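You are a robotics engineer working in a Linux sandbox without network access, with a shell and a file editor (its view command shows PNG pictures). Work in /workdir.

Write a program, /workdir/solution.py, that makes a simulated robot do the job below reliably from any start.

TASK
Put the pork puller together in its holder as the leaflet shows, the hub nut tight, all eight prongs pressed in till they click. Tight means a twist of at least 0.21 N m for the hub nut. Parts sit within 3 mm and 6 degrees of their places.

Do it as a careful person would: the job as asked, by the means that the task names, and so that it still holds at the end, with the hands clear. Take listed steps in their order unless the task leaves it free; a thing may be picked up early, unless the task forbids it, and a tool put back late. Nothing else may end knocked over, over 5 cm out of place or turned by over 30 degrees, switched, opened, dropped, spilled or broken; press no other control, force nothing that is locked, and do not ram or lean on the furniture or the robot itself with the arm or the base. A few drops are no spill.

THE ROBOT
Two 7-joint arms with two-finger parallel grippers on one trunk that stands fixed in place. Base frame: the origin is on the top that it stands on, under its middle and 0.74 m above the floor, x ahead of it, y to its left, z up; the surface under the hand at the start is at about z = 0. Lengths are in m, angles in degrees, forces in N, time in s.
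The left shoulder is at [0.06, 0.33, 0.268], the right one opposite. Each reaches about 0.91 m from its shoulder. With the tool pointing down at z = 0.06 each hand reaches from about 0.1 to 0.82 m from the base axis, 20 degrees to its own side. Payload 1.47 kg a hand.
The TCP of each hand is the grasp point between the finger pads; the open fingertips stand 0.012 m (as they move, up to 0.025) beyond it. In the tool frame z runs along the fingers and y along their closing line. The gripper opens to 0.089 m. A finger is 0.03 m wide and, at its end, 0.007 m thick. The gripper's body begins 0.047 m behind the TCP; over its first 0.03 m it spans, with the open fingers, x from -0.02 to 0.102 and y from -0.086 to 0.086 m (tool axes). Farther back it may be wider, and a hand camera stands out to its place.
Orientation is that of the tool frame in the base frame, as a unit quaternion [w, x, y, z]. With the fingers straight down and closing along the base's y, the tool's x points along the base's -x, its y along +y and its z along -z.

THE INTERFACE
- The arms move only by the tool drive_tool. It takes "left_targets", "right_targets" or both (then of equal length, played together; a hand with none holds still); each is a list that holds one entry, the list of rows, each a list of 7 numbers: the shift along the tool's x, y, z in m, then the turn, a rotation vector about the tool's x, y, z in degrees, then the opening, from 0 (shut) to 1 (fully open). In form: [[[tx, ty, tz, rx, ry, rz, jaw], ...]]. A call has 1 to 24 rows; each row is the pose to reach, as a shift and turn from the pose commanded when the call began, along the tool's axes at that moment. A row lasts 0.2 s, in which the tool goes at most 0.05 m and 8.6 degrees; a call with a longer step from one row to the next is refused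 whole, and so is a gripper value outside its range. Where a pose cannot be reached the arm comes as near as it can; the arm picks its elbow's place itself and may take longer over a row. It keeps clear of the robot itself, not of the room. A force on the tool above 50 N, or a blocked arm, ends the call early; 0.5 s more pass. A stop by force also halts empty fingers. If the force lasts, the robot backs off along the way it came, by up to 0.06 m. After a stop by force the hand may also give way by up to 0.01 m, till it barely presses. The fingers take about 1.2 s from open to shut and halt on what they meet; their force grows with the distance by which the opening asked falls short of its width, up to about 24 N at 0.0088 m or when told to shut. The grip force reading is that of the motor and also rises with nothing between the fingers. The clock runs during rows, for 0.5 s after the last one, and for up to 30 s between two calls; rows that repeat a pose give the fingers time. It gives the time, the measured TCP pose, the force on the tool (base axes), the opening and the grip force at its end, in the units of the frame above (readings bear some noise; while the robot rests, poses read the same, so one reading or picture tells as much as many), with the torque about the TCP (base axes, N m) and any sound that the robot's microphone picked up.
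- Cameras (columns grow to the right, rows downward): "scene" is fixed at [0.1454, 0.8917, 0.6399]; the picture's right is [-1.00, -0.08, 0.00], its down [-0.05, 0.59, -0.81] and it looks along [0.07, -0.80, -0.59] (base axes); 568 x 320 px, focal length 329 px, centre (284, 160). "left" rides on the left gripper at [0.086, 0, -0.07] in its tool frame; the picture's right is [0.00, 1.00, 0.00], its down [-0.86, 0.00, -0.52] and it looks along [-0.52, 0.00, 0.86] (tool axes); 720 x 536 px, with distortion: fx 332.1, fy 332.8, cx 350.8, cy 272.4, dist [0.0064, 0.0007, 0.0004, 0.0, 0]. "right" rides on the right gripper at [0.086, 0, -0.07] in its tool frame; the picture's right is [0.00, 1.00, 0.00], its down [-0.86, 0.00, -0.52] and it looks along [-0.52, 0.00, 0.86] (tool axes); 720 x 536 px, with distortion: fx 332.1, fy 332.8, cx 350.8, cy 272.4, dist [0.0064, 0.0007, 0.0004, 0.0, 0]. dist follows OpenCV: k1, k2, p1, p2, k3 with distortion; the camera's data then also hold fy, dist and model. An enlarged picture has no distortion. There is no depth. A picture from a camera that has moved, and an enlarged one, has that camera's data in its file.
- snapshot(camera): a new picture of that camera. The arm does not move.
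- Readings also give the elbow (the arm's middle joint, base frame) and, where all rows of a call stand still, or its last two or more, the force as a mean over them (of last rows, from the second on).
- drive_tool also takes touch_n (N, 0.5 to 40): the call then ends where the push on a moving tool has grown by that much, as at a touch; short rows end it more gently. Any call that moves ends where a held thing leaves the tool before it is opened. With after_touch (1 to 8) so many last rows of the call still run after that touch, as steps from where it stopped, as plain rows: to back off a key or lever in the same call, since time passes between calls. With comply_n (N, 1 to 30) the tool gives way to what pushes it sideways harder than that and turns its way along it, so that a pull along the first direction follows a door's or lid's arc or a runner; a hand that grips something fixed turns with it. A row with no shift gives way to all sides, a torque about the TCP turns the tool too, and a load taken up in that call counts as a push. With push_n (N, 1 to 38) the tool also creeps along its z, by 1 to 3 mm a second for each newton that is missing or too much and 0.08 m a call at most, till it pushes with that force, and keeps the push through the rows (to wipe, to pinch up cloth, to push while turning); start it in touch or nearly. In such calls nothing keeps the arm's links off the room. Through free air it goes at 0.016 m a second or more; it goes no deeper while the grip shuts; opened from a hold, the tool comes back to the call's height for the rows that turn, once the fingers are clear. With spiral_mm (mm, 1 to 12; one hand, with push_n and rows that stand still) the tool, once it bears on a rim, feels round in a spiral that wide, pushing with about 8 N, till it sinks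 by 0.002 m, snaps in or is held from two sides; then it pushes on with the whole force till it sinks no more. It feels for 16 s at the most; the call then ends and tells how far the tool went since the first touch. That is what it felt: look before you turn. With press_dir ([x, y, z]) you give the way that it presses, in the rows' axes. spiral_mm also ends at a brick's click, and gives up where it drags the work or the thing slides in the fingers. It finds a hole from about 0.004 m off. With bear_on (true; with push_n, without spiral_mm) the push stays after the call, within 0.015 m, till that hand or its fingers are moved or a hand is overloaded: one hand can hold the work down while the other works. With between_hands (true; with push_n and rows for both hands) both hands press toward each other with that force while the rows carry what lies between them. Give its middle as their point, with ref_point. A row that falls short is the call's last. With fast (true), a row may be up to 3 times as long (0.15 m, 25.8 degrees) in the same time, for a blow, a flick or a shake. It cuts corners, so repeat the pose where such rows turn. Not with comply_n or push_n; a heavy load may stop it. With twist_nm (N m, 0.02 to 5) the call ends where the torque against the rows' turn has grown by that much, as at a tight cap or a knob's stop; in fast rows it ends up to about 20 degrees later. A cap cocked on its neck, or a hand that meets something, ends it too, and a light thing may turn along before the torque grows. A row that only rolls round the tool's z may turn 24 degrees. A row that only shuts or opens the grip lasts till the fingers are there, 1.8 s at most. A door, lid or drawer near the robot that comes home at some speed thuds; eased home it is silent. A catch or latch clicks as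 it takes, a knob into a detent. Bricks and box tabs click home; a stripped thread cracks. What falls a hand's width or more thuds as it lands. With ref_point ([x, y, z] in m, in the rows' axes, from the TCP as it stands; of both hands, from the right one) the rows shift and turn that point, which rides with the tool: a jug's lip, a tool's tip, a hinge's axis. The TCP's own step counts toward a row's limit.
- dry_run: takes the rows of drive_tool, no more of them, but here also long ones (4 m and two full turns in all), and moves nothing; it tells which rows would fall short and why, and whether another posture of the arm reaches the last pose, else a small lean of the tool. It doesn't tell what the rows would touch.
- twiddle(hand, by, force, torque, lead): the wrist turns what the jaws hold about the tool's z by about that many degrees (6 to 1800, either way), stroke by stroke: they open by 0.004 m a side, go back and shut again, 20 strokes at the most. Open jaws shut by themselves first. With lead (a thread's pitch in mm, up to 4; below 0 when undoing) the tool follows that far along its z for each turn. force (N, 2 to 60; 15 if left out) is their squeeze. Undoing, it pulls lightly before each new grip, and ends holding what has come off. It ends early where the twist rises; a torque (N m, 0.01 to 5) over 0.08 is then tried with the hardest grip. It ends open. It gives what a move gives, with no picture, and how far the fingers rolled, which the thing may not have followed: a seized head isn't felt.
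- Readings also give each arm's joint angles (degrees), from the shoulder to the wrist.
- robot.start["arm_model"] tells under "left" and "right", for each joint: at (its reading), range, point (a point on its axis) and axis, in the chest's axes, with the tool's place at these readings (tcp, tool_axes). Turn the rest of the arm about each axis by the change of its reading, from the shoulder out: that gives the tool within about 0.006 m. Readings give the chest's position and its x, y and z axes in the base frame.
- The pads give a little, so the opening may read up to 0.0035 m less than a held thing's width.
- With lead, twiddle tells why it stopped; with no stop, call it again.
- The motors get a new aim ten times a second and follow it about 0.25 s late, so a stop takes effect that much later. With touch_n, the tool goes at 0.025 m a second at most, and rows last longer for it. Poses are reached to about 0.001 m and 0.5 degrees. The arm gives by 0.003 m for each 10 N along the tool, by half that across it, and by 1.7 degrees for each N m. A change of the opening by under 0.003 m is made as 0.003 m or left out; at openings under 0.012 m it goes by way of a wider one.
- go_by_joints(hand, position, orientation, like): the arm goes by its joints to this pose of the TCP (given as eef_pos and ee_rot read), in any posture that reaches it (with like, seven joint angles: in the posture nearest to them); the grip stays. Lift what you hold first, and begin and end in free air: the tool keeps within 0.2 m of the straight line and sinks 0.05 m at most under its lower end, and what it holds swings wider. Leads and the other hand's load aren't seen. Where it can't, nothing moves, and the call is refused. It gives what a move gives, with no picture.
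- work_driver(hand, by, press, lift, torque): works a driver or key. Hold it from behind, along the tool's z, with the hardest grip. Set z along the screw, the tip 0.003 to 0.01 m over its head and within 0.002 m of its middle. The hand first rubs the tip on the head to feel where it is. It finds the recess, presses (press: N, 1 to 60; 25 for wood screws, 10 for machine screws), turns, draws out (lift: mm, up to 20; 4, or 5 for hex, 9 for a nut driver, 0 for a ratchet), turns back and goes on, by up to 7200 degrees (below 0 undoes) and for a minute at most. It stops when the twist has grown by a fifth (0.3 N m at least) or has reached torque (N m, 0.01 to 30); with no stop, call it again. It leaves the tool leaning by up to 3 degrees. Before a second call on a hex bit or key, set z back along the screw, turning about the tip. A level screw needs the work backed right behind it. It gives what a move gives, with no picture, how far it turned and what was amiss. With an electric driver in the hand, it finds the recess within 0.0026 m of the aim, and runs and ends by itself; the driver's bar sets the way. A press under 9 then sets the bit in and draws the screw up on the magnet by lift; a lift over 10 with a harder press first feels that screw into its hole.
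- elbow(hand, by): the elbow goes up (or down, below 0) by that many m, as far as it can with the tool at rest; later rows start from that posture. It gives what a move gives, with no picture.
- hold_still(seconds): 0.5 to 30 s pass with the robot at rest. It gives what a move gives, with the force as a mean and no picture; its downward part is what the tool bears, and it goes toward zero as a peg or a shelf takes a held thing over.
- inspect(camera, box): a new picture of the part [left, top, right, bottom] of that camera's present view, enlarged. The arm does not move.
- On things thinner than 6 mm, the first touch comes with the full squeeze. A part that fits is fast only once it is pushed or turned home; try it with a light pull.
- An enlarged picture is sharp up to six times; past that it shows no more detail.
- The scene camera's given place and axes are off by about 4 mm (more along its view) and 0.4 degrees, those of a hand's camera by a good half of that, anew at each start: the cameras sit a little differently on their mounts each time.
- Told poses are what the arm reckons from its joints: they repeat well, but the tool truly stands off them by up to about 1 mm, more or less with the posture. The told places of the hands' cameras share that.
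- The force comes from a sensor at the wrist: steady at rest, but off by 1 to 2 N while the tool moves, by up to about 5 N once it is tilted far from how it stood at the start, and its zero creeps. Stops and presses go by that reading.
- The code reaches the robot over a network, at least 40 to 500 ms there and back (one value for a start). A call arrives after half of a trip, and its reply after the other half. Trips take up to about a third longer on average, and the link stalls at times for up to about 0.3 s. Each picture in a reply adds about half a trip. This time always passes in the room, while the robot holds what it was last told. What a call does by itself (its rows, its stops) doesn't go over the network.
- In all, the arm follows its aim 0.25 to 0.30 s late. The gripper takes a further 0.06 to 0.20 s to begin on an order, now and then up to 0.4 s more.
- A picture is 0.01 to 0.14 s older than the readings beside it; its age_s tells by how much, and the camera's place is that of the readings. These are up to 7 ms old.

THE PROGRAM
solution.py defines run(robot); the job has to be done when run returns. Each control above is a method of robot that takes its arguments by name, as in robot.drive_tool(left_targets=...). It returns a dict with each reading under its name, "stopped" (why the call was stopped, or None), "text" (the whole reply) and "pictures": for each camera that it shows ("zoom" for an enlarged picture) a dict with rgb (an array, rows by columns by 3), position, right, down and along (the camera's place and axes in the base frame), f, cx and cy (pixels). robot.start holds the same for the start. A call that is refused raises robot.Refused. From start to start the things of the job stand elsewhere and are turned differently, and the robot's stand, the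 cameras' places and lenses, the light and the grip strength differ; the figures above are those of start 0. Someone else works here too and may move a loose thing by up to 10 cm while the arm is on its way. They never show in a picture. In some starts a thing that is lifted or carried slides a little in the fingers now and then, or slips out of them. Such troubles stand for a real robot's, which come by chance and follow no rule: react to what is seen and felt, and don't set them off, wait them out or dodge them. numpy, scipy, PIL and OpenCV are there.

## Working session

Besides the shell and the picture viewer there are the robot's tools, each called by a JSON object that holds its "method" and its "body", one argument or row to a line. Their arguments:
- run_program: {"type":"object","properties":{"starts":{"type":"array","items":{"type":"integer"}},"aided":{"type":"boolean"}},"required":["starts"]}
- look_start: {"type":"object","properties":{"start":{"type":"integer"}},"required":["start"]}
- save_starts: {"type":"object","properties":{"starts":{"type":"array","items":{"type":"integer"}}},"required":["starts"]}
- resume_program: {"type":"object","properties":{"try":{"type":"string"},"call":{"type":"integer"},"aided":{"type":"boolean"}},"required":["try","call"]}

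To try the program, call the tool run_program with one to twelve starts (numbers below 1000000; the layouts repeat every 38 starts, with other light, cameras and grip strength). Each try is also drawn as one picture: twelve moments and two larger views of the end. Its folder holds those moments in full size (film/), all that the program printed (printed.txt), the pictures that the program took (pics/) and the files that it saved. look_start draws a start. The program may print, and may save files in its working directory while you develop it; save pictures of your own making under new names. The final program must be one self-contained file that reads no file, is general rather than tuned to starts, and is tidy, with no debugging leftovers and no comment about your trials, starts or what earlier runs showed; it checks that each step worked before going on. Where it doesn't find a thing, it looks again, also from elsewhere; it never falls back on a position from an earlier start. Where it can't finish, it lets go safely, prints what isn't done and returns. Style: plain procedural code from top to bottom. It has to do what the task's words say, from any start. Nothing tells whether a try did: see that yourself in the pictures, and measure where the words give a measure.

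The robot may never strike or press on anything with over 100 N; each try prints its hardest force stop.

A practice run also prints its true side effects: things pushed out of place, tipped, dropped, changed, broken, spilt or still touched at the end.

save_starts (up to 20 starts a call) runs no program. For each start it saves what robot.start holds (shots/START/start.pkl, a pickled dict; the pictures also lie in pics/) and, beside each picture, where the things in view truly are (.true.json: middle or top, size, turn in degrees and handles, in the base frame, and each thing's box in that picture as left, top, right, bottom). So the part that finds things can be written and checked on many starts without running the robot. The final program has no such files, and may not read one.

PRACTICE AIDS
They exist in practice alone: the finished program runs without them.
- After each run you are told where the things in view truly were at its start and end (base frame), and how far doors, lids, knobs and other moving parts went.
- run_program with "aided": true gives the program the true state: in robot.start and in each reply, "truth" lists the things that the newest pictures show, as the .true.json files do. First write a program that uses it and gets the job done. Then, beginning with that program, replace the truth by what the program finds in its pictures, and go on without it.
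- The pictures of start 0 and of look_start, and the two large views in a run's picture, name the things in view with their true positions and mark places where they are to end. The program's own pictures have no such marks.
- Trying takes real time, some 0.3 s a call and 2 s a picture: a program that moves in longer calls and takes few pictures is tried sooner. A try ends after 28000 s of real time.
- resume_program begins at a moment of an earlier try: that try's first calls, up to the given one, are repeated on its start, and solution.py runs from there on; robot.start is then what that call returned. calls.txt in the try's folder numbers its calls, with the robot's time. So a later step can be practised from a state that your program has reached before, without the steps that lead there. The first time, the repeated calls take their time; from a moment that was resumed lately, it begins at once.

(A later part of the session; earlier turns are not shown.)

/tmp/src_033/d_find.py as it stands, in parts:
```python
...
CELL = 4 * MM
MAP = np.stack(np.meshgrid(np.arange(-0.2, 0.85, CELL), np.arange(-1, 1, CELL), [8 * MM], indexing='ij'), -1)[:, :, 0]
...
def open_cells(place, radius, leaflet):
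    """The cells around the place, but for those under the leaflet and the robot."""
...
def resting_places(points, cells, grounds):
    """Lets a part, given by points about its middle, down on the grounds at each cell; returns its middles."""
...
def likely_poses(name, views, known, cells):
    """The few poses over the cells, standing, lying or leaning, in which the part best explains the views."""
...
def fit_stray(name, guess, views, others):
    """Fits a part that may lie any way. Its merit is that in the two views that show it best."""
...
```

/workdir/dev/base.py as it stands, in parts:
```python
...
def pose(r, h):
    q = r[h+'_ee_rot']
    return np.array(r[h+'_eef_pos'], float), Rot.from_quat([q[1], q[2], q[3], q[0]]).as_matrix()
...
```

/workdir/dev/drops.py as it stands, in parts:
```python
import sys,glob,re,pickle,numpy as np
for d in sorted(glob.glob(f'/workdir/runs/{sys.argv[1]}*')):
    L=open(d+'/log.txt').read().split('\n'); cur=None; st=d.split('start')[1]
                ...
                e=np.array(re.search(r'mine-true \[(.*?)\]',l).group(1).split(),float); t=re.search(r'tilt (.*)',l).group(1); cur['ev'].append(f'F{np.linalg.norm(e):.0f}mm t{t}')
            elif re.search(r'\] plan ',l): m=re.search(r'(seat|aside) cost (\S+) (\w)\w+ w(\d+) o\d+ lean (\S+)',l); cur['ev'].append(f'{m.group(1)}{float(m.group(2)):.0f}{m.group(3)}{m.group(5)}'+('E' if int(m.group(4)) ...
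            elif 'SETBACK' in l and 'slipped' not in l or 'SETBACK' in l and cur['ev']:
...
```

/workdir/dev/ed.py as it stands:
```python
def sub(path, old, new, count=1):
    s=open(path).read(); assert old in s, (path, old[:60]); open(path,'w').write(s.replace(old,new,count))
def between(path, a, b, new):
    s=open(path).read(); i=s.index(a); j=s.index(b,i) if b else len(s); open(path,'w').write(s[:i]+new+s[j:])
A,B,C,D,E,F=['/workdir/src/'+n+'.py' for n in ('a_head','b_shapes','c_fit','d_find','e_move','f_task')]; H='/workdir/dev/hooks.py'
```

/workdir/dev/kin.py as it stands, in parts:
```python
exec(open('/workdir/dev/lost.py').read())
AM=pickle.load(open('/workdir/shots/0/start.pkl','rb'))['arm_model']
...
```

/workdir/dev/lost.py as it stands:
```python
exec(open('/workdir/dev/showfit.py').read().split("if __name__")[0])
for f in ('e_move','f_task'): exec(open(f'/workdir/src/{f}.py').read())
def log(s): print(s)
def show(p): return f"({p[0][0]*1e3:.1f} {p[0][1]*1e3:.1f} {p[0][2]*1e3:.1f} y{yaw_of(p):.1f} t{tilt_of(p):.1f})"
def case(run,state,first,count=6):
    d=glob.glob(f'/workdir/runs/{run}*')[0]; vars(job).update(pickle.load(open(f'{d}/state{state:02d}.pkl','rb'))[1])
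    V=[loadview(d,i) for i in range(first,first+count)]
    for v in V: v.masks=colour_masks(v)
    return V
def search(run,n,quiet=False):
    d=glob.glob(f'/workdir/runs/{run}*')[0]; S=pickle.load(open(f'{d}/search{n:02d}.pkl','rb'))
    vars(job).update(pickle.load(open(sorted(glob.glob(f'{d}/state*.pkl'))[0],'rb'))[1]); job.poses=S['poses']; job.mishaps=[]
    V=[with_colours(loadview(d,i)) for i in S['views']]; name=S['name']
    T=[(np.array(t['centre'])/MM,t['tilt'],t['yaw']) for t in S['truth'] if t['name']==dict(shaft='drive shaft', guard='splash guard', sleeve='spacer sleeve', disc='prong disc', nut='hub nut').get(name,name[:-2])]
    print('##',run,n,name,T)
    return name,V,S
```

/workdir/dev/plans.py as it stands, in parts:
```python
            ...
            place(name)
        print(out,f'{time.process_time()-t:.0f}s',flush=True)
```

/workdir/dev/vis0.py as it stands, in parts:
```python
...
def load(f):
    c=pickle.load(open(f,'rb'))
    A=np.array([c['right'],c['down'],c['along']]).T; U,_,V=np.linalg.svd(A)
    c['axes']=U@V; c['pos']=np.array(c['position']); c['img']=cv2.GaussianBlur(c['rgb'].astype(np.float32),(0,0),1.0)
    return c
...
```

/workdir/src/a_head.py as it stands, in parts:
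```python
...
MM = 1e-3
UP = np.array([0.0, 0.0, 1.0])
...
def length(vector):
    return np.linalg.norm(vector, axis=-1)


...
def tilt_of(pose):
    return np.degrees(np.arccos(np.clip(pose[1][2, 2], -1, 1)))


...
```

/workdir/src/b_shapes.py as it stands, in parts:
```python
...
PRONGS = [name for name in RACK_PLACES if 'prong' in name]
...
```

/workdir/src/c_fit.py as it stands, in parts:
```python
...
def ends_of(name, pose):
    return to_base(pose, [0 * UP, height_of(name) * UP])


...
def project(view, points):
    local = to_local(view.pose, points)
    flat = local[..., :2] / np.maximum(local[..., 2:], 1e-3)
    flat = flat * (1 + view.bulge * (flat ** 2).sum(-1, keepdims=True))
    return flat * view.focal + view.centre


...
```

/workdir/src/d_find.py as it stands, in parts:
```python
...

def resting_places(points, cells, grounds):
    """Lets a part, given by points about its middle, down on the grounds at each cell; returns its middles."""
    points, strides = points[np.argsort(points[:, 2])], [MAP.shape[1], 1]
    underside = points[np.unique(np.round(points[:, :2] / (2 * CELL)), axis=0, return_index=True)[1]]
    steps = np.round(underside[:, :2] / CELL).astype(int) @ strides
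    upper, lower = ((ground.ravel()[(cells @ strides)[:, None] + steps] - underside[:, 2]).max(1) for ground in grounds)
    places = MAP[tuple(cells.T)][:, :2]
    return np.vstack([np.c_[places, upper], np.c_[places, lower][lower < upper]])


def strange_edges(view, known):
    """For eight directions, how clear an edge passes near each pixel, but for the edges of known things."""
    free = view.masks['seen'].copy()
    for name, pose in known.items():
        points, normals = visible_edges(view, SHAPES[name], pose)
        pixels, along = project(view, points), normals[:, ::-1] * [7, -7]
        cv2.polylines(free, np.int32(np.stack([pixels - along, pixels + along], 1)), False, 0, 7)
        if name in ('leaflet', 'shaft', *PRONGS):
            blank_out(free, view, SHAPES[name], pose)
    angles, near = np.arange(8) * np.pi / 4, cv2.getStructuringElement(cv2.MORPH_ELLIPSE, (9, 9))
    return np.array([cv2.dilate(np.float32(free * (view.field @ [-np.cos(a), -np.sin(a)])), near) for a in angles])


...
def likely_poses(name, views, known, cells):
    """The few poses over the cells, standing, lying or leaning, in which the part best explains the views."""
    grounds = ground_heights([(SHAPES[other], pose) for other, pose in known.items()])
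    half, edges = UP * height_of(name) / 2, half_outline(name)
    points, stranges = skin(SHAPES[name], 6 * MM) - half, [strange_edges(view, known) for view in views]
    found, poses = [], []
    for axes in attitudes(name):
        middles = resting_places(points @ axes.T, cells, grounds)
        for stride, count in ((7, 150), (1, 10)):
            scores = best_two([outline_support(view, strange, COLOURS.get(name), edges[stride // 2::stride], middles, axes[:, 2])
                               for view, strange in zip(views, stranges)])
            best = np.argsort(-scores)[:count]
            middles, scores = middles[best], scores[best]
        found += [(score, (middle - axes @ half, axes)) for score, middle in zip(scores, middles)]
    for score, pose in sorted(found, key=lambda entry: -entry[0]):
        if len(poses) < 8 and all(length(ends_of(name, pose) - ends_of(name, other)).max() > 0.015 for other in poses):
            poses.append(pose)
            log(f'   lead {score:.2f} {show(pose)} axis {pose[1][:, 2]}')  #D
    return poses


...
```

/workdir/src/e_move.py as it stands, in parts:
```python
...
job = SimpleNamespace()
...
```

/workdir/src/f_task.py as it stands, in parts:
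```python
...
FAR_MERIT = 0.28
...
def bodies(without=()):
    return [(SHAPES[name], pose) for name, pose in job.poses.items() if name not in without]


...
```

{"method": "run_program", "body": {
  "starts": [119,142,136],
  "aided": true
}}

```text
start 119: the program ran to its end; ended at 800 s after 436 calls; force stops 0; side effects: none; picture: runs/036_start119/film.png
truly, at the start (base frame, m): drive shaft middle [0.208, -0.393, 0.092], turned -96.0 degrees; splash guard middle [0.166, -0.044, 0.011], turned -77.0 degrees; spacer sleeve middle [0.378, -0.294, 0.018], turned 169.0 degrees; prong disc middle [0.594, 0.042, 0.012], turned 98.0 degrees; hub nut middle [0.334, -0.006, 0.009], turned 40.0 degrees; long prong middle [0.231, -0.461, 0.054], turned -96.0 degrees; long prong middle [0.225, -0.509, 0.054], turned -96.0 degrees; long prong middle [0.22, -0.557, 0.054], turned -96.0 degrees; long prong middle [0.214, -0.604, 0.054], turned -96.0 degrees; short prong middle [0.171, -0.454, 0.043], turned -96.0 degrees; short prong middle [0.166, -0.502, 0.043], turned -96.0 degrees; short prong middle [0.16, -0.55, 0.043], turned -96.0 degrees; short prong middle [0.155, -0.597, 0.043], turned -96.0 degrees; drying rack middle [0.197, -0.495, 0.022], turned -96.0 degrees; leaflet middle [0.512, -0.347, 0.133], turned -90.0 degrees
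truly, at the end (base frame, m): drive shaft middle [0.27, -0.25, 0.094], turned 0.0 degrees; splash guard middle [0.27, -0.25, 0.085], turned -121.0 degrees; spacer sleeve middle [0.27, -0.25, 0.114], turned 170.0 degrees; prong disc middle [0.27, -0.25, 0.144], turned 90.0 degrees; hub nut middle [0.27, -0.25, 0.165], turned 21.0 degrees; long prong middle [0.326, -0.25, 0.177], turned 45.0 degrees; long prong middle [0.27, -0.194, 0.177], turned 75.0 degrees; long prong middle [0.214, -0.25, 0.177], turned 46.0 degrees; long prong middle [0.27, -0.306, 0.177], turned 75.0 degrees; short prong middle [0.298, -0.223, 0.166], turned -33.0 degrees; short prong middle [0.242, -0.222, 0.166], turned 45.0 degrees; short prong middle [0.242, -0.278, 0.166], turned -45.0 degrees; short prong middle [0.297, -0.278, 0.166], turned -136.0 degrees; peg board middle [0.325, 0.775, 0.015], turned -90.0 degrees; drying rack middle [0.196, -0.495, 0.022], turned -96.0 degrees; leaflet middle [0.512, -0.347, 0.133], turned -90.0 degrees
The pork puller is together: nut tight, eight prongs clicked in.

start 142: the program ran to its end; ended at 851 s after 414 calls; force stops 0; side effects: none; picture: runs/036_start142/film.png
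truly, at the start (base frame, m): drive shaft middle [0.353, -0.35, 0.092], turned -92.0 degrees; splash guard middle [0.226, -0.005, 0.011], turned 119.0 degrees; spacer sleeve middle [0.411, 0.068, 0.018], turned 130.0 degrees; prong disc middle [0.265, 0.228, 0.012], turned 109.0 degrees; hub nut middle [0.333, -0.266, 0.009], turned 177.0 degrees; long prong middle [0.38, -0.416, 0.054], turned -92.0 degrees; long prong middle [0.378, -0.464, 0.054], turned -92.0 degrees; long prong middle [0.376, -0.512, 0.054], turned -92.0 degrees; long prong middle [0.374, -0.56, 0.054], turned -92.0 degrees; short prong middle [0.32, -0.413, 0.043], turned -92.0 degrees; short prong middle [0.318, -0.461, 0.043], turned -92.0 degrees; short prong middle [0.316, -0.509, 0.043], turned -92.0 degrees; short prong middle [0.314, -0.557, 0.043], turned -92.0 degrees; leaflet middle [0.535, -0.205, 0.133], turned -86.0 degrees; drying rack middle [0.349, -0.452, 0.022], turned -92.0 degrees
truly, at the end (base frame, m): drive shaft middle [0.22, -0.2, 0.094], turned 0.0 degrees; splash guard middle [0.219, -0.201, 0.085], turned 117.0 degrees; spacer sleeve middle [0.22, -0.2, 0.114], turned 145.0 degrees; prong disc middle [0.22, -0.2, 0.144], turned 89.0 degrees; hub nut middle [0.22, -0.2, 0.165], turned 171.0 degrees; long prong middle [0.276, -0.201, 0.177], turned 29.0 degrees; long prong middle [0.221, -0.144, 0.177], turned 60.0 degrees; long prong middle [0.164, -0.2, 0.177], turned 45.0 degrees; long prong middle [0.219, -0.256, 0.177], turned 60.0 degrees; short prong middle [0.248, -0.173, 0.166], turned 12.0 degrees; short prong middle [0.193, -0.172, 0.166], turned 45.0 degrees; short prong middle [0.192, -0.228, 0.166], turned -46.0 degrees; short prong middle [0.247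, -0.228, 0.166], turned -136.0 degrees; drying rack middle [0.349, -0.452, 0.022], turned -92.0 degrees; peg board middle [0.275, 0.825, 0.015], turned -90.0 degrees
The pork puller is together: nut tight, eight prongs clicked in.

start 136: the program ran to its end; ended at 772 s after 439 calls; force stops 0; side effects: none; picture: runs/036_start136/film.png
truly, at the start (base frame, m): drive shaft middle [0.194, 0.03, 0.092], turned -61.0 degrees; splash guard middle [0.24, 0.431, 0.011], turned 19.0 degrees; spacer sleeve middle [0.39, 0.537, 0.018], turned -2.0 degrees; prong disc middle [0.16, 0.639, 0.012], turned 119.0 degrees; hub nut middle [0.373, 0.296, 0.009], turned -44.0 degrees; long prong middle [0.252, -0.012, 0.054], turned -61.0 degrees; long prong middle [0.275, -0.054, 0.054], turned -61.0 degrees; long prong middle [0.299, -0.096, 0.054], turned -61.0 degrees; long prong middle [0.322, -0.138, 0.054], turned -61.0 degrees; leaflet middle [0.586, 0.184, 0.133], turned -102.0 degrees; drying rack middle [0.244, -0.059, 0.022], turned -61.0 degrees
truly, at the end (base frame, m): drive shaft middle [0.27, 0.25, 0.094], turned 0.0 degrees; splash guard middle [0.27, 0.25, 0.085], turned 24.0 degrees; spacer sleeve middle [0.27, 0.25, 0.114], turned -1.0 degrees; prong disc middle [0.27, 0.251, 0.144], turned 0.0 degrees; hub nut middle [0.27, 0.25, 0.165], turned -62.0 degrees; long prong middle [0.326, 0.251, 0.177], turned 45.0 degrees; long prong middle [0.27, 0.307, 0.177], turned -45.0 degrees; long prong middle [0.214, 0.251, 0.177], turned -45.0 degrees; long prong middle [0.27, 0.195, 0.177], turned -45.0 degrees; short prong middle [0.298, 0.278, 0.166], turned 13.0 degrees; short prong middle [0.243, 0.278, 0.166], turned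 30.0 degrees; short prong middle [0.243, 0.223, 0.166], turned -45.0 degrees; short prong middle [0.298, 0.223, 0.166], turned 15.0 degrees
The pork puller is together: nut tight, eight prongs clicked in.
```

```bash
cd /workdir; rm -rf /tmp/src_036; cp -r src /tmp/src_036; grep -h "plan \|aside \|SETBACK\|calibrate\|end real\|slack -[0-9][0-9]" runs/036_start119/log.txt | cut -c1-150; for s in 142 136; do echo $s; grep -h "plan .* no [1-9]\|aside \|SETBACK\|calibrate\|end real\|slack -[0-9][0-9]" runs/036_start$s/log.txt | cut -c1-150; done
```

```text
[63] calibrate right [ 1.22 -0.1   0.15] [-0.21 -0.19 -0.15] (270.3 -250.4 0.0 y0.2 t0.0) rms 0.52
[96] calibrate left [ 1.29  0.47 -0.18] [-0.19  0.02 -0.06] (270.6 -249.7 0.0 y-0.2 t0.0) rms 1.72
[109] plan shaft seat cost 3.7 right w12 o36 lean 10 at 99 tilt 10 no 0 of 71
[141] plan guard seat cost 7.0 right w32 o56 lean -0 at 9 tilt 0 no 0 of 231
[178] plan sleeve seat cost 16.3 right w24 o44 lean -0 at 14 tilt 0 no 0 of 23
[214] plan disc seat cost 6.6 right w28 o37 lean -0 at 11 tilt 0 no 0 of 36
[252] plan nut seat cost 10.1 right w28 o48 lean -0 at 4 tilt 0 no 0 of 341
[458] plan short prong 1 seat cost 37.0 right w12 o32 lean 20 at 25 tilt 20 no 0 of 11
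[494] plan short prong 2 seat cost 28.5 right w12 o32 lean 10 at 23 tilt 10 no 0 of 32
[538] plan short prong 3 seat cost 22.3 right w12 o32 lean -0 at 20 tilt 0 no 0 of 74
[579] plan short prong 4 seat cost 18.2 right w12 o32 lean -0 at 20 tilt 0 no 0 of 102
[624] plan long prong 1 seat cost 15.5 right w12 o32 lean 10 at 33 tilt 10 no 0 of 57
[662] plan long prong 2 seat cost 11.2 right w12 o32 lean -0 at 30 tilt 0 no 0 of 94
[704] plan long prong 3 seat cost 10.5 right w12 o32 lean -0 at 30 tilt 0 no 0 of 120
[748] plan long prong 4 seat cost 11.8 right w12 o32 lean -0 at 30 tilt 0 no 0 of 162
[800] end real 758s cpu 59s
142
[66] calibrate right [ 0.46 -0.92  0.8 ] [-0.12 -0.13 -0.11] (220.5 -199.5 0.0 y0.2 t0.0) rms 0.50
[102] calibrate left [-3.77 -1.14 -0.45] [0.21 0.1  0.16] (220.0 -199.2 0.0 y0.1 t0.0) rms 0.41
[851] end real 780s cpu 58s
136
[60] calibrate right [ 0.    0.47 -2.4 ] [0.04 0.13 0.08] (272.5 250.1 0.0 y-0.3 t0.0) rms 0.61
[92] calibrate left [ 1.14 -0.97 -1.85] [-0.28  0.02 -0.01] (272.2 251.0 0.0 y-0.2 t0.0) rms 0.66
[92] plan nut aside cost 11.3 left w28 o48 lean -0 at 4 tilt 0 no 0 of 225
[110] aside nut to (440.0 420.0 0.0 y15.0 t0.0) axis [0. 0. 1.] no 1 lift 0.0
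[491] plan short prong 2 seat cost 24.2 left w12 o32 lean -0 at 20 tilt 0 no 1 of 146
[772] end real 760s cpu 59s
```

```bash
cd /workdir; sed -e "s/ w(\\\\d+) o\\\\d+ lean (\\\\S+)/ style (\\\\d+)()/" -e "s/+('E' if int(m.group(4))>40 else '')//" dev/drops.py > /tmp/drops_old.py; python3 /tmp/drops_old.py 033 | grep BAD | grep -v "no way" | cut -c1-190; cat dev/showfit.py
```

```text
38 l3 15/17 BAD  | !does not go in
40 s2 16/17 BAD  272, -222, 143, 90, -128 | s03 s04 s05 s06 !is nowhere to 
42 s3 18/19 BAD  232, -297, 143, 90, -104 | s05 s06 F1mm t89.7/90 aside14r !fingers did no aside13r !fingers did no aside22r !fingers did no aside27r !is not where i
48 s1 11/13 BAD  301, -307, 6, 90, 170 | s01 s02 s03 !is nowhere to 
48 l2 16/18 BAD  96, 138, 6, 90, -105 | s12 s13 s14 s15 s16 !is nowhere to 
50 l3 18/19 BAD  | !socket for can
50 l4 6/23 BAD  57, -140, 17, 113, 143,  -64, -151, 6, 90, -27, | s15 s16 s17 s18 s19 s20 !is nowhere to 
55 s2 9/16 BAD 229, 80, 18, 90, -48, 487, -53, 6, 90, 9 | s04 s05 s06 !is nowhere to 
59 s2 18/26 BAD 276, 214, 165, 0, -164 | s03 s04 s05 s06 !is nowhere to 
59 l1 11/26 BAD 262, 129, 6, 90, 38 | s11 s12 F14mm t67.8/90 seat60r !fingers did no seat56l !fingers did no seat62l !fingers did no seat63r !fingers did no
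59 l3 16/22 BAD 262, 129, 6, 90, 38, 272, 218, 143, 90, 50 | s15 s16 F86mm t90.0/90 seat38l !does not go in seat42l !slipped out of s17 s18 F34mm t64.9/90 seat53l !is not where i s19 s20 s21
exec(open('/workdir/dev/lib.py').read())
def loadview(d,i):
    c=pickle.load(open(f'{d}/view{i:03d}.pkl','rb')); return prepare(SimpleNamespace(rgb=cv2.imread(f'{d}/view{i:03d}.png')[...,::-1].copy(),**c))
def loadfit(run,n):
    d=glob.glob(f'/workdir/runs/{run}*')[0]; f=pickle.load(open(f'{d}/fit{n:03d}.pkl','rb')); return loadview(d,f['view']),f
def draw(v,shape,pose,others=(),gain=1.3):
    im=np.clip(v.rgb[...,::-1].astype(float)*gain,0,255).astype(np.uint8).copy()
    P,n=visible_edges(v,shape,pose,others)
    if len(P):
        px=project(v,P); m=edges_met(v,px,n)
        for (a,b),cc in zip(px,m): cv2.circle(im,(int(a*16),int(b*16)),20,(0,255,0) if cc>0.4 else (255,0,255),-1,cv2.LINE_AA,4)
    return im
if __name__=='__main__':
    ims=[]
    for a in sys.argv[1:]:
        run,n=a.split(':'); v,f=loadfit(run,int(n.rstrip('r'))); shape,pose,spread,search,frame,others=f['args']
        ims.append(v.rgb[...,::-1].copy() if n.endswith('r') else draw(v,shape,f['result'][0],others))
        cv2.putText(ims[-1],f"{a} {f['name']} q{f['result'][1]:.2f}",(5,20),0,0.6,(255,255,255),2)
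    h,w=ims[0].shape[:2]; ims=[cv2.resize(i,(w,h)) for i in ims]+[np.zeros_like(ims[0])]*(len(ims)%2)
    cv2.imwrite('/workdir/dev/m0.png',np.vstack([np.hstack(ims[k:k+2]) for k in range(0,len(ims),2)]))
```

```bash
cd /workdir; cat > dev/sview.py <<'EOF'
# python3 dev/sview.py RUN:SEARCHNO ... -> dev/m0.png : crops round the true stray in the three views
exec(open('/workdir/dev/lost.py').read())
def stray_truth(name,S):
    T=[t for t in S['truth'] if t['name']==dict(shaft='drive shaft', guard='splash guard', sleeve='spacer sleeve', disc='prong disc', nut='hub nut').get(name,name[:-2])
       and all(length(ends_of(o,p).mean(0)-t['centre'])>0.009 for o,p in S['poses'].items() if o in PRONGS)]
    return sorted(T,key=lambda t:length(np.array(t['centre'])[:2]-S['place'][:2]))
if __name__=='__main__':
    rows=[]
    for a in sys.argv[1:]:
        run,n=a.split(':'); name,V,S=search(run,int(n)); T=stray_truth(name,S); c=np.array(T[0]['centre']) if T else S['place']; row=[]
        for v in V:
            p=project(v,c); r=int(0.07*v.focal[0]/length(c-v.pose[0]))
            im=cv2.getRectSubPix(v.rgb[...,::-1].copy(),(2*r,2*r),(float(p[0]),float(p[1]))); im=cv2.resize(np.clip(im*1.3,0,255).astype(np.uint8),(300,300),interpolation=cv2.INTER_CUBIC)
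            cv2.putText(im,f'{a} {r/70:.1f}px/mm',(3,14),0,0.45,(255,255,255),1); row.append(im)
        rows.append(np.hstack(row))
    rows+=[0*rows[0]]*(len(rows)%2)
    cv2.imwrite('/workdir/dev/m0.png',np.vstack([np.hstack(rows[k:k+2]) for k in range(0,len(rows),2)]))
EOF
python3 dev/sview.py 033_start40:3 033_start48:1 033_start48:12 033_start55:4 033_start59:3 033_start59:11 033_start59:15 033_start45:1 | cut -c1-60
```

```text
## 033_start40 3 short prong 2 [(array([ 299., -224.,  166.]
## 033_start48 1 short prong 1 [(array([ 301., -307.,    6.]
## 033_start48 12 long prong 2 [(array([ 423., -135.,    6.]
## 033_start55 4 short prong 2 [(array([229.,  80.,  18.]), 
## 033_start59 3 short prong 2 [(array([297., 277., 166.]), 
## 033_start59 11 long prong 1 [(array([262., 129.,   6.]), 
## 033_start59 15 long prong 3 [(array([262., 129.,   6.]), 
## 033_start45 1 short prong 1 [(array([ 267., -223.,   23.]
```

View /workdir/dev/m0.png

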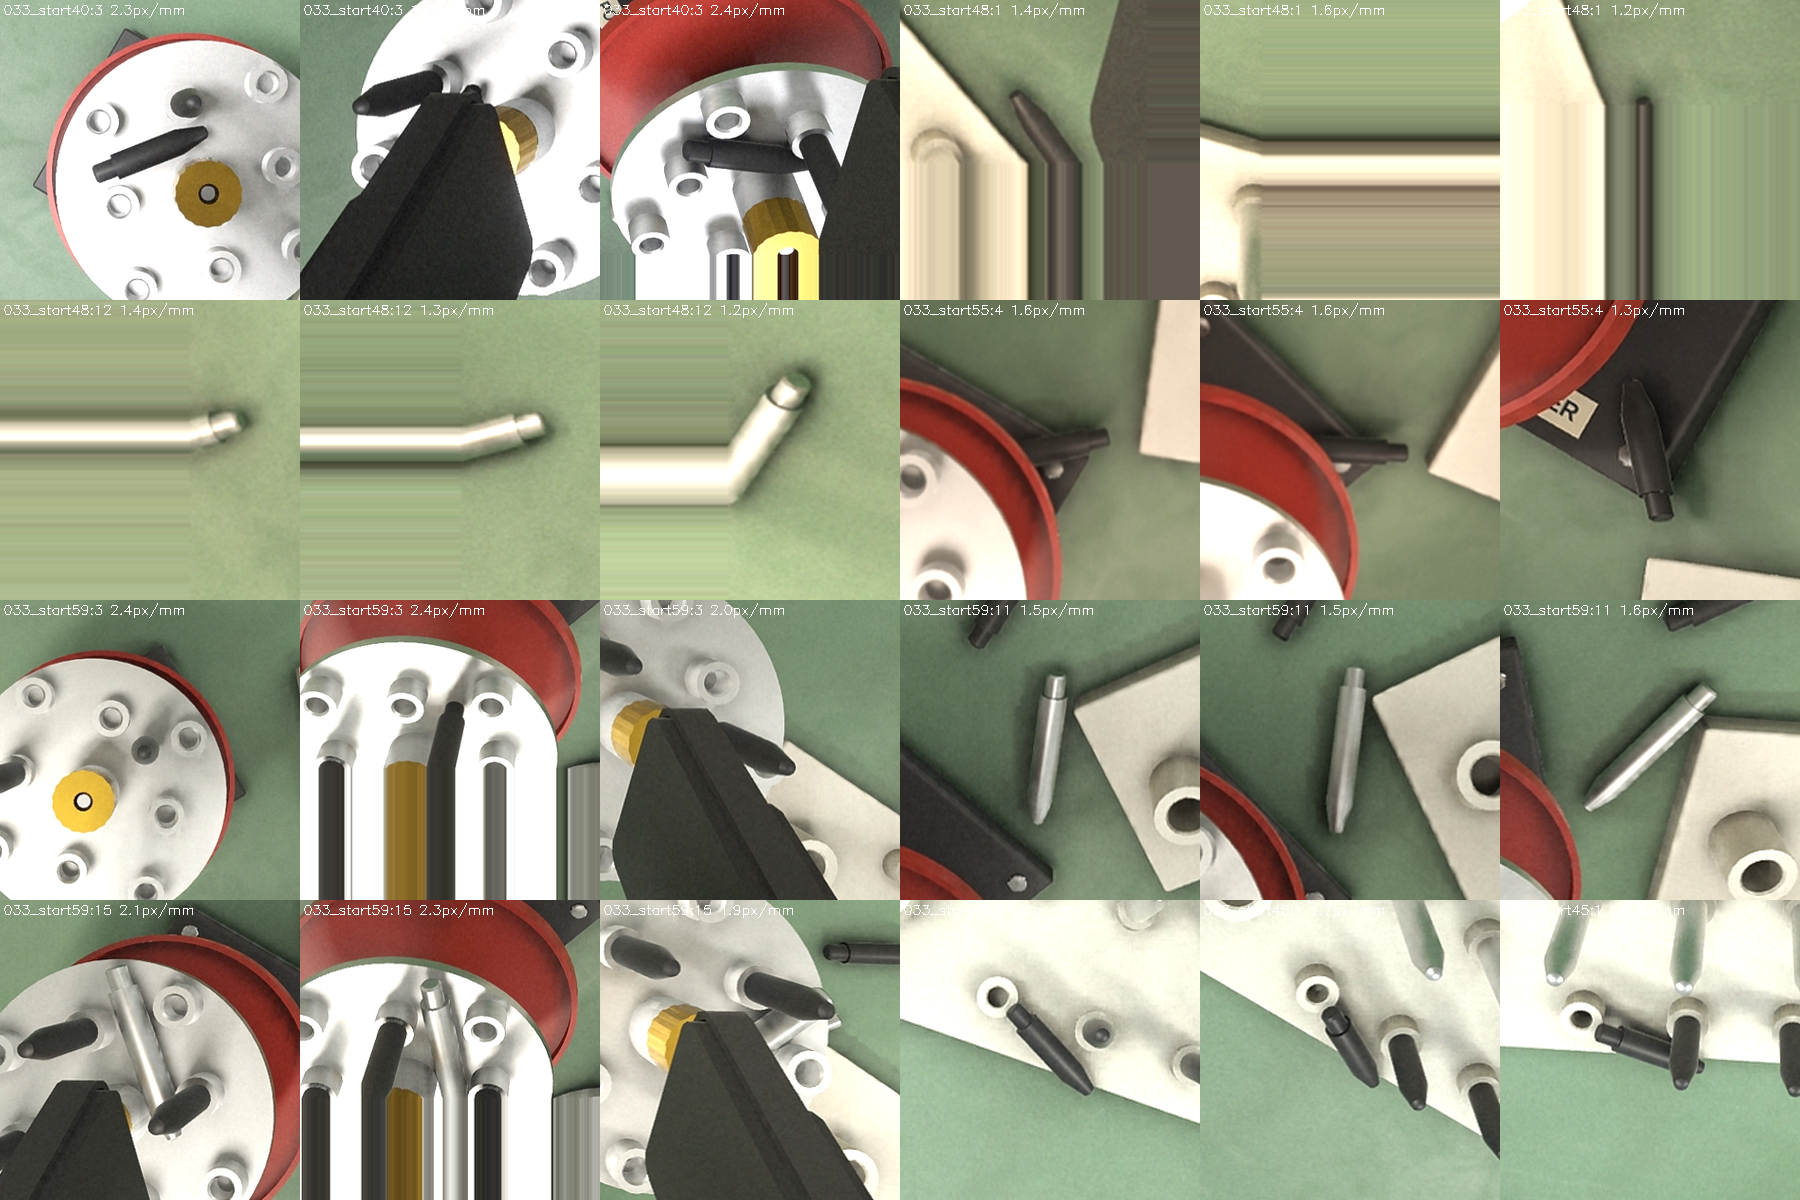

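```bash
cd /workdir; cat > dev/stest.py <<'EOF'
# python3 dev/stest.py RUNPREFIX PART(0/1) : replays recorded searches whose stray is inside the cells
exec(open('/workdir/dev/sview.py').read().split("if __name__=='__main__':\n    rows")[0])
import io,contextlib
def log(s): pass
jobs=[(d.split('/')[-1],int(f[-6:-4])) for d in sorted(glob.glob(f'/workdir/runs/{sys.argv[1]}*')) for f in sorted(glob.glob(d+'/search*.pkl'))]
for run,n in jobs[int(sys.argv[2])::2]:
    S=pickle.load(open(f'/workdir/runs/{run}/search{n:02d}.pkl','rb')); T=stray_truth(S['name'],S)
    if S['place'][2]!=0 or not T or length((T[0]['centre']-S['place'])[:2])>0.14: continue
    with contextlib.redirect_stdout(io.StringIO()): name,V,S=search(run,n)
    t=time.process_time(); cells=open_cells(S['place'],0.16,job.poses['leaflet'])
    R=sorted((fit_stray(name,g,V,bodies()) for g in likely_poses(name,V,job.poses,cells)),key=merit_of,reverse=True)
    err=lambda p:min(length(ends_of(name,p).mean(0)-x['centre']) for x in T)/MM
    print(run[2:].replace('_start',':'),n,name[0]+name[-1],(np.array(T[0]['centre'])/MM).astype(int),T[0]['tilt'],'OK ' if R and err(R[0][0])<6 and R[0][1]>FAR_MERIT else 'BAD',' '.join(f'q{q:.2f}/e{err(p):.0f}/t{tilt_of(p):.0f}' for p,q in R[:4]),f'{time.process_time()-t:.0f}s',flush=True)
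EOF
(python3 dev/stest.py 03[123] 0 > /tmp/s0.txt 2>&1 & python3 dev/stest.py 03[123] 1 > /tmp/s1.txt 2>&1; wait); cat /tmp/s0.txt /tmp/s1.txt | sort > /tmp/s_before.txt; grep -c OK /tmp/s_before.txt; grep -v OK /tmp/s_before.txt
```

```text
Still running in the background as job /tmp/bash_jobs.1000/fdf952ba8182 (pid 9297).
```

```bash
cd /workdir; cat > /tmp/e.py <<'EOF'
exec(open('dev/ed.py').read())
between(D,'def resting_places(','def strange_edges','''def resting_places(points, ahead, cells, grounds):
    """Lets a part, given by points about its middle, down on the grounds at each cell.

    Returns its middles where it is then borne both ahead of the middle and behind it.
    """
    points, strides, middles = points[np.argsort(points[:, 2])], [MAP.shape[1], 1], []
    underside = points[np.unique(np.round(points[:, :2] / (2 * CELL)), axis=0, return_index=True)[1]]
    steps, front = np.round(underside[:, :2] / CELL).astype(int) @ strides, underside @ ahead > 0
    for ground in grounds:
        rises = ground.ravel()[(cells @ strides)[:, None] + steps] - underside[:, 2]
        steady = abs(rises[:, front].max(1) - rises[:, ~front].max(1)) < 6 * MM
        middles.append(np.c_[MAP[tuple(cells.T)][:, :2], rises.max(1)][steady])
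    return np.unique(np.vstack(middles), axis=0)


''')
sub(D,'''        middles = resting_places(points @ axes.T, cells, grounds)
        for stride, count in ((7, 150), (1, 10)):''','''        middles = resting_places(points @ axes.T, np.cross(axes[:, 1], UP), cells, grounds)
        if not len(middles):
            continue
        for stride, count in ((7, 150), (1, 10)):''')
EOF
python3 /tmp/e.py; cat /tmp/s0.txt /tmp/s1.txt | wc -l
```

```text
36
```

```bash
cd /workdir; cat /tmp/bash_jobs.1000/fdf952ba8182/stdout; head -5 /tmp/s_before.txt; (python3 dev/stest.py 03[123] 0 > /tmp/s0.txt 2>&1 & python3 dev/stest.py 03[123] 1 > /tmp/s1.txt 2>&1; wait); cat /tmp/s0.txt /tmp/s1.txt | sort > /tmp/s_after.txt; echo AFTER; grep -c OK /tmp/s_after.txt; grep -v OK /tmp/s_after.txt
```

```text
76
3:40 3 s2 [ 272 -222  142] 90 BAD q0.28/e210/t11 q0.22/e27/t5 q0.03/e114/t50 q0.02/e108/t28 10s
3:40 6 s2 [ 272 -222  142] 90 BAD q0.26/e211/t17 q0.25/e209/t14 q0.21/e169/t94 q0.18/e205/t21 9s
3:42 19 l4 [ 227 -334    6] 90 BAD q0.40/e8/t80 q0.38/e14/t68 q0.35/e15/t106 q0.35/e26/t49 17s
3:45 13 l3 [231 -35 142] 90 BAD q0.47/e207/t90 q0.46/e206/t90 q0.45/e196/t90 q0.37/e194/t90 17s
3:50 15 l4 [ 266 -475   53] 0 BAD q0.34/e26/t39 q0.29/e96/t89 q0.27/e112/t89 q0.25/e84/t91 15s
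3:50 17 l4 [ 266 -475   53] 0 BAD q0.29/e50/t30 q0.28/e63/t43 q0.28/e59/t53 q0.27/e32/t46 15s
3:50 19 l4 [ 236 -485   31] 90 BAD q0.34/e22/t35 q0.30/e45/t34 q0.29/e24/t17 q0.26/e30/t128 14s
3:55 1 s1 [234  80  18] 89 BAD q0.24/e114/t74 q0.23/e18/t24 q0.20/e23/t32 q0.17/e110/t86 11s
3:55 11 l1 [316  37   6] 90 BAD q0.55/e8/t95 q0.52/e1/t90 q0.51/e1/t90 q0.46/e2/t90 18s
3:55 2 s1 [234  80  18] 89 BAD q0.30/e12/t38 q0.21/e111/t23 q0.21/e17/t21 q0.20/e62/t93 9s
3:55 4 s2 [229  80  18] 90 BAD q0.24/e69/t112 q0.23/e163/t31 q0.20/e158/t22 q0.19/e52/t60 11s
3:55 5 s2 [229  80  18] 90 BAD q0.24/e58/t29 q0.21/e100/t15 q0.21/e48/t123 q0.19/e96/t44 11s
3:55 6 s2 [229  80  18] 90 BAD q0.27/e114/t88 q0.23/e115/t93 q0.20/e19/t36 q0.17/e119/t90 9s
3:59 11 l1 [262 129   6] 90 BAD q0.54/e14/t67 q0.54/e2/t90 q0.50/e17/t63 q0.50/e2/t90 17s
3:59 15 l3 [272 218 142] 90 BAD q0.43/e86/t90 q0.38/e87/t73 q0.35/e83/t90 q0.34/e75/t114 16s
3:59 17 l3 [271 215 142] 89 BAD q0.39/e38/t116 q0.38/e52/t38 q0.37/e45/t41 q0.37/e53/t7 15s
3:59 19 l3 [262 129   6] 90 BAD q0.39/e97/t90 q0.37/e127/t90 q0.34/e38/t77 q0.30/e41/t119 15s
3:59 21 l3 [262 129   6] 90 BAD q0.34/e33/t89 q0.34/e90/t90 q0.34/e39/t50 q0.33/e39/t53 14s
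3:59 3 s2 [276 214 165] 0 BAD q0.20/e210/t111 q0.19/e203/t66 q0.18/e220/t90 q0.16/e219/t90 12s
3:59 4 s2 [276 214 165] 0 BAD q0.29/e207/t88 q0.20/e226/t88 q0.19/e235/t76 q0.19/e225/t89 10s
1:38 1 st [314 -29  20] 90 OK  q0.52/e1/t91 q0.50/e1/t90 q0.50/e2/t88 q0.44/e7/t78 69s
1:39 1 st [267  85  37] 65 OK  q0.54/e0/t65 q0.41/e5/t55 q0.35/e5/t75 q0.33/e15/t47 69s
1:40 3 st [ 391 -404   11] 94 OK  q0.44/e1/t94 q0.44/e1/t94 q0.36/e4/t101 q0.32/e7/t82 65s
1:42 1 st [ 245 -308   18] 90 OK  q0.45/e1/t91 q0.40/e7/t84 q0.37/e1/t92 q0.31/e3/t94 67s
1:42 2 st [ 270 -242   82] 30 OK  q0.61/e0/t30 q0.60/e0/t30 q0.59/e1/t30 q0.44/e1/t26 68s
Still running in the background as job /tmp/bash_jobs.1000/75939b59ee93 (pid 9657).
```

```bash
cd /workdir; sed -n '/AFTER/,$p' /tmp/bash_jobs.1000/75939b59ee93/stdout | cut -c1-110; grep OK /tmp/s_after.txt | awk '{print $(NF)}' | sort -n | tail -3; grep OK /tmp/s_after.txt | grep -o "OK  q[0-9.]*" | sort | cut -c6- | tr '\n' ' '
```

```text
AFTER
77
1:45 1 st [ 295 -118   92] 0 BAD q0.36/e17/t4 q0.30/e174/t92 q0.27/e136/t89 q0.24/e164/t96 38s
2:29 4 l3 [171 170   6] 90 BAD q0.28/e2/t90 q0.24/e123/t76 q0.24/e2/t90 q0.21/e121/t103 8s
3:40 17 l2 [367   8   6] 90 BAD q0.50/e8/t84 q0.47/e2/t90 q0.44/e4/t90 q0.43/e5/t90 9s
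3:40 3 s2 [ 272 -222  142] 90 BAD q0.24/e207/t12 q0.21/e202/t121 q0.17/e123/t111 q0.10/e124/t105 7s
3:40 6 s2 [ 272 -222  142] 90 BAD q0.24/e170/t91 q0.24/e171/t90 q0.20/e169/t94 q0.18/e248/t80 7s
3:45 13 l3 [231 -35 142] 90 BAD q0.47/e207/t90 q0.45/e196/t90 q0.45/e3/t89 q0.37/e194/t90 9s
3:48 10 l1 [ 423 -135    6] 90 BAD q0.44/e136/t69 q0.35/e3/t90 q0.34/e154/t90 q0.32/e4/t90 9s
3:50 15 l4 [ 266 -475   53] 0 BAD q0.43/e18/t5 q0.28/e87/t87 q0.25/e104/t86 q0.24/e118/t90 8s
3:50 17 l4 [ 266 -475   53] 0 BAD q0.33/e96/t90 q0.27/e86/t90 q0.23/e61/t90 q0.22/e57/t98 8s
3:55 1 s1 [234  80  18] 89 BAD q0.24/e114/t74 q0.20/e68/t90 q0.17/e110/t86 q0.16/e123/t86 7s
3:55 4 s2 [229  80  18] 90 BAD q0.25/e112/t90 q0.23/e114/t90 q0.23/e48/t113 q0.21/e113/t105 8s
3:55 5 s2 [229  80  18] 90 BAD q0.21/e17/t35 q0.20/e41/t113 q0.19/e170/t89 q0.18/e171/t90 7s
3:55 6 s2 [229  80  18] 90 BAD q0.27/e114/t88 q0.26/e114/t89 q0.23/e115/t93 q0.20/e19/t36 7s
3:59 15 l3 [272 218 142] 90 BAD q0.43/e87/t90 q0.43/e87/t90 q0.39/e2/t90 q0.33/e99/t78 8s
3:59 17 l3 [271 215 142] 89 BAD q0.39/e36/t71 q0.38/e42/t99 q0.37/e34/t106 q0.31/e71/t90 8s
3:59 19 l3 [262 129   6] 90 BAD q0.39/e97/t90 q0.39/e58/t90 q0.38/e32/t95 q0.37/e127/t90 8s
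3:59 21 l3 [262 129   6] 90 BAD q0.43/e36/t65 q0.35/e40/t89 q0.34/e33/t89 q0.34/e90/t90 8s
3:59 3 s2 [276 214 165] 0 BAD q0.21/e222/t90 q0.19/e200/t97 q0.18/e220/t90 q0.18/e218/t82 7s
3:59 4 s2 [276 214 165] 0 BAD q0.20/e215/t96 q0.19/e225/t89 q0.18/e231/t102 q0.18/e252/t90 7s
39s
39s
42s
0.30 0.32 0.34 0.38 0.38 0.39 0.39 0.41 0.42 0.44 0.44 0.45 0.45 0.45 0.46 0.47 0.48 0.48 0.48 0.48 0.48 0.49 0.49 0.50 0.50 0.50 0.51 0.51 0.51 0.51 0.52 0.52 0.53 0.53 0.53 0.53 0.53 0.53 0.54 0.54 0.54 0.54 0.55 0.55 0.55 0.55 0.56 0.57 0.57 0.57 0.58 0.58 0.58 0.58 0.59 0.59 0.59 0.59 0.59 0.59 0.60 0.60 0.60 0.60 0.60 0.62 0.62 0.62 0.63 0.64 0.66 0.67 0.67 0.69 0.69 0.71 0.78 
```

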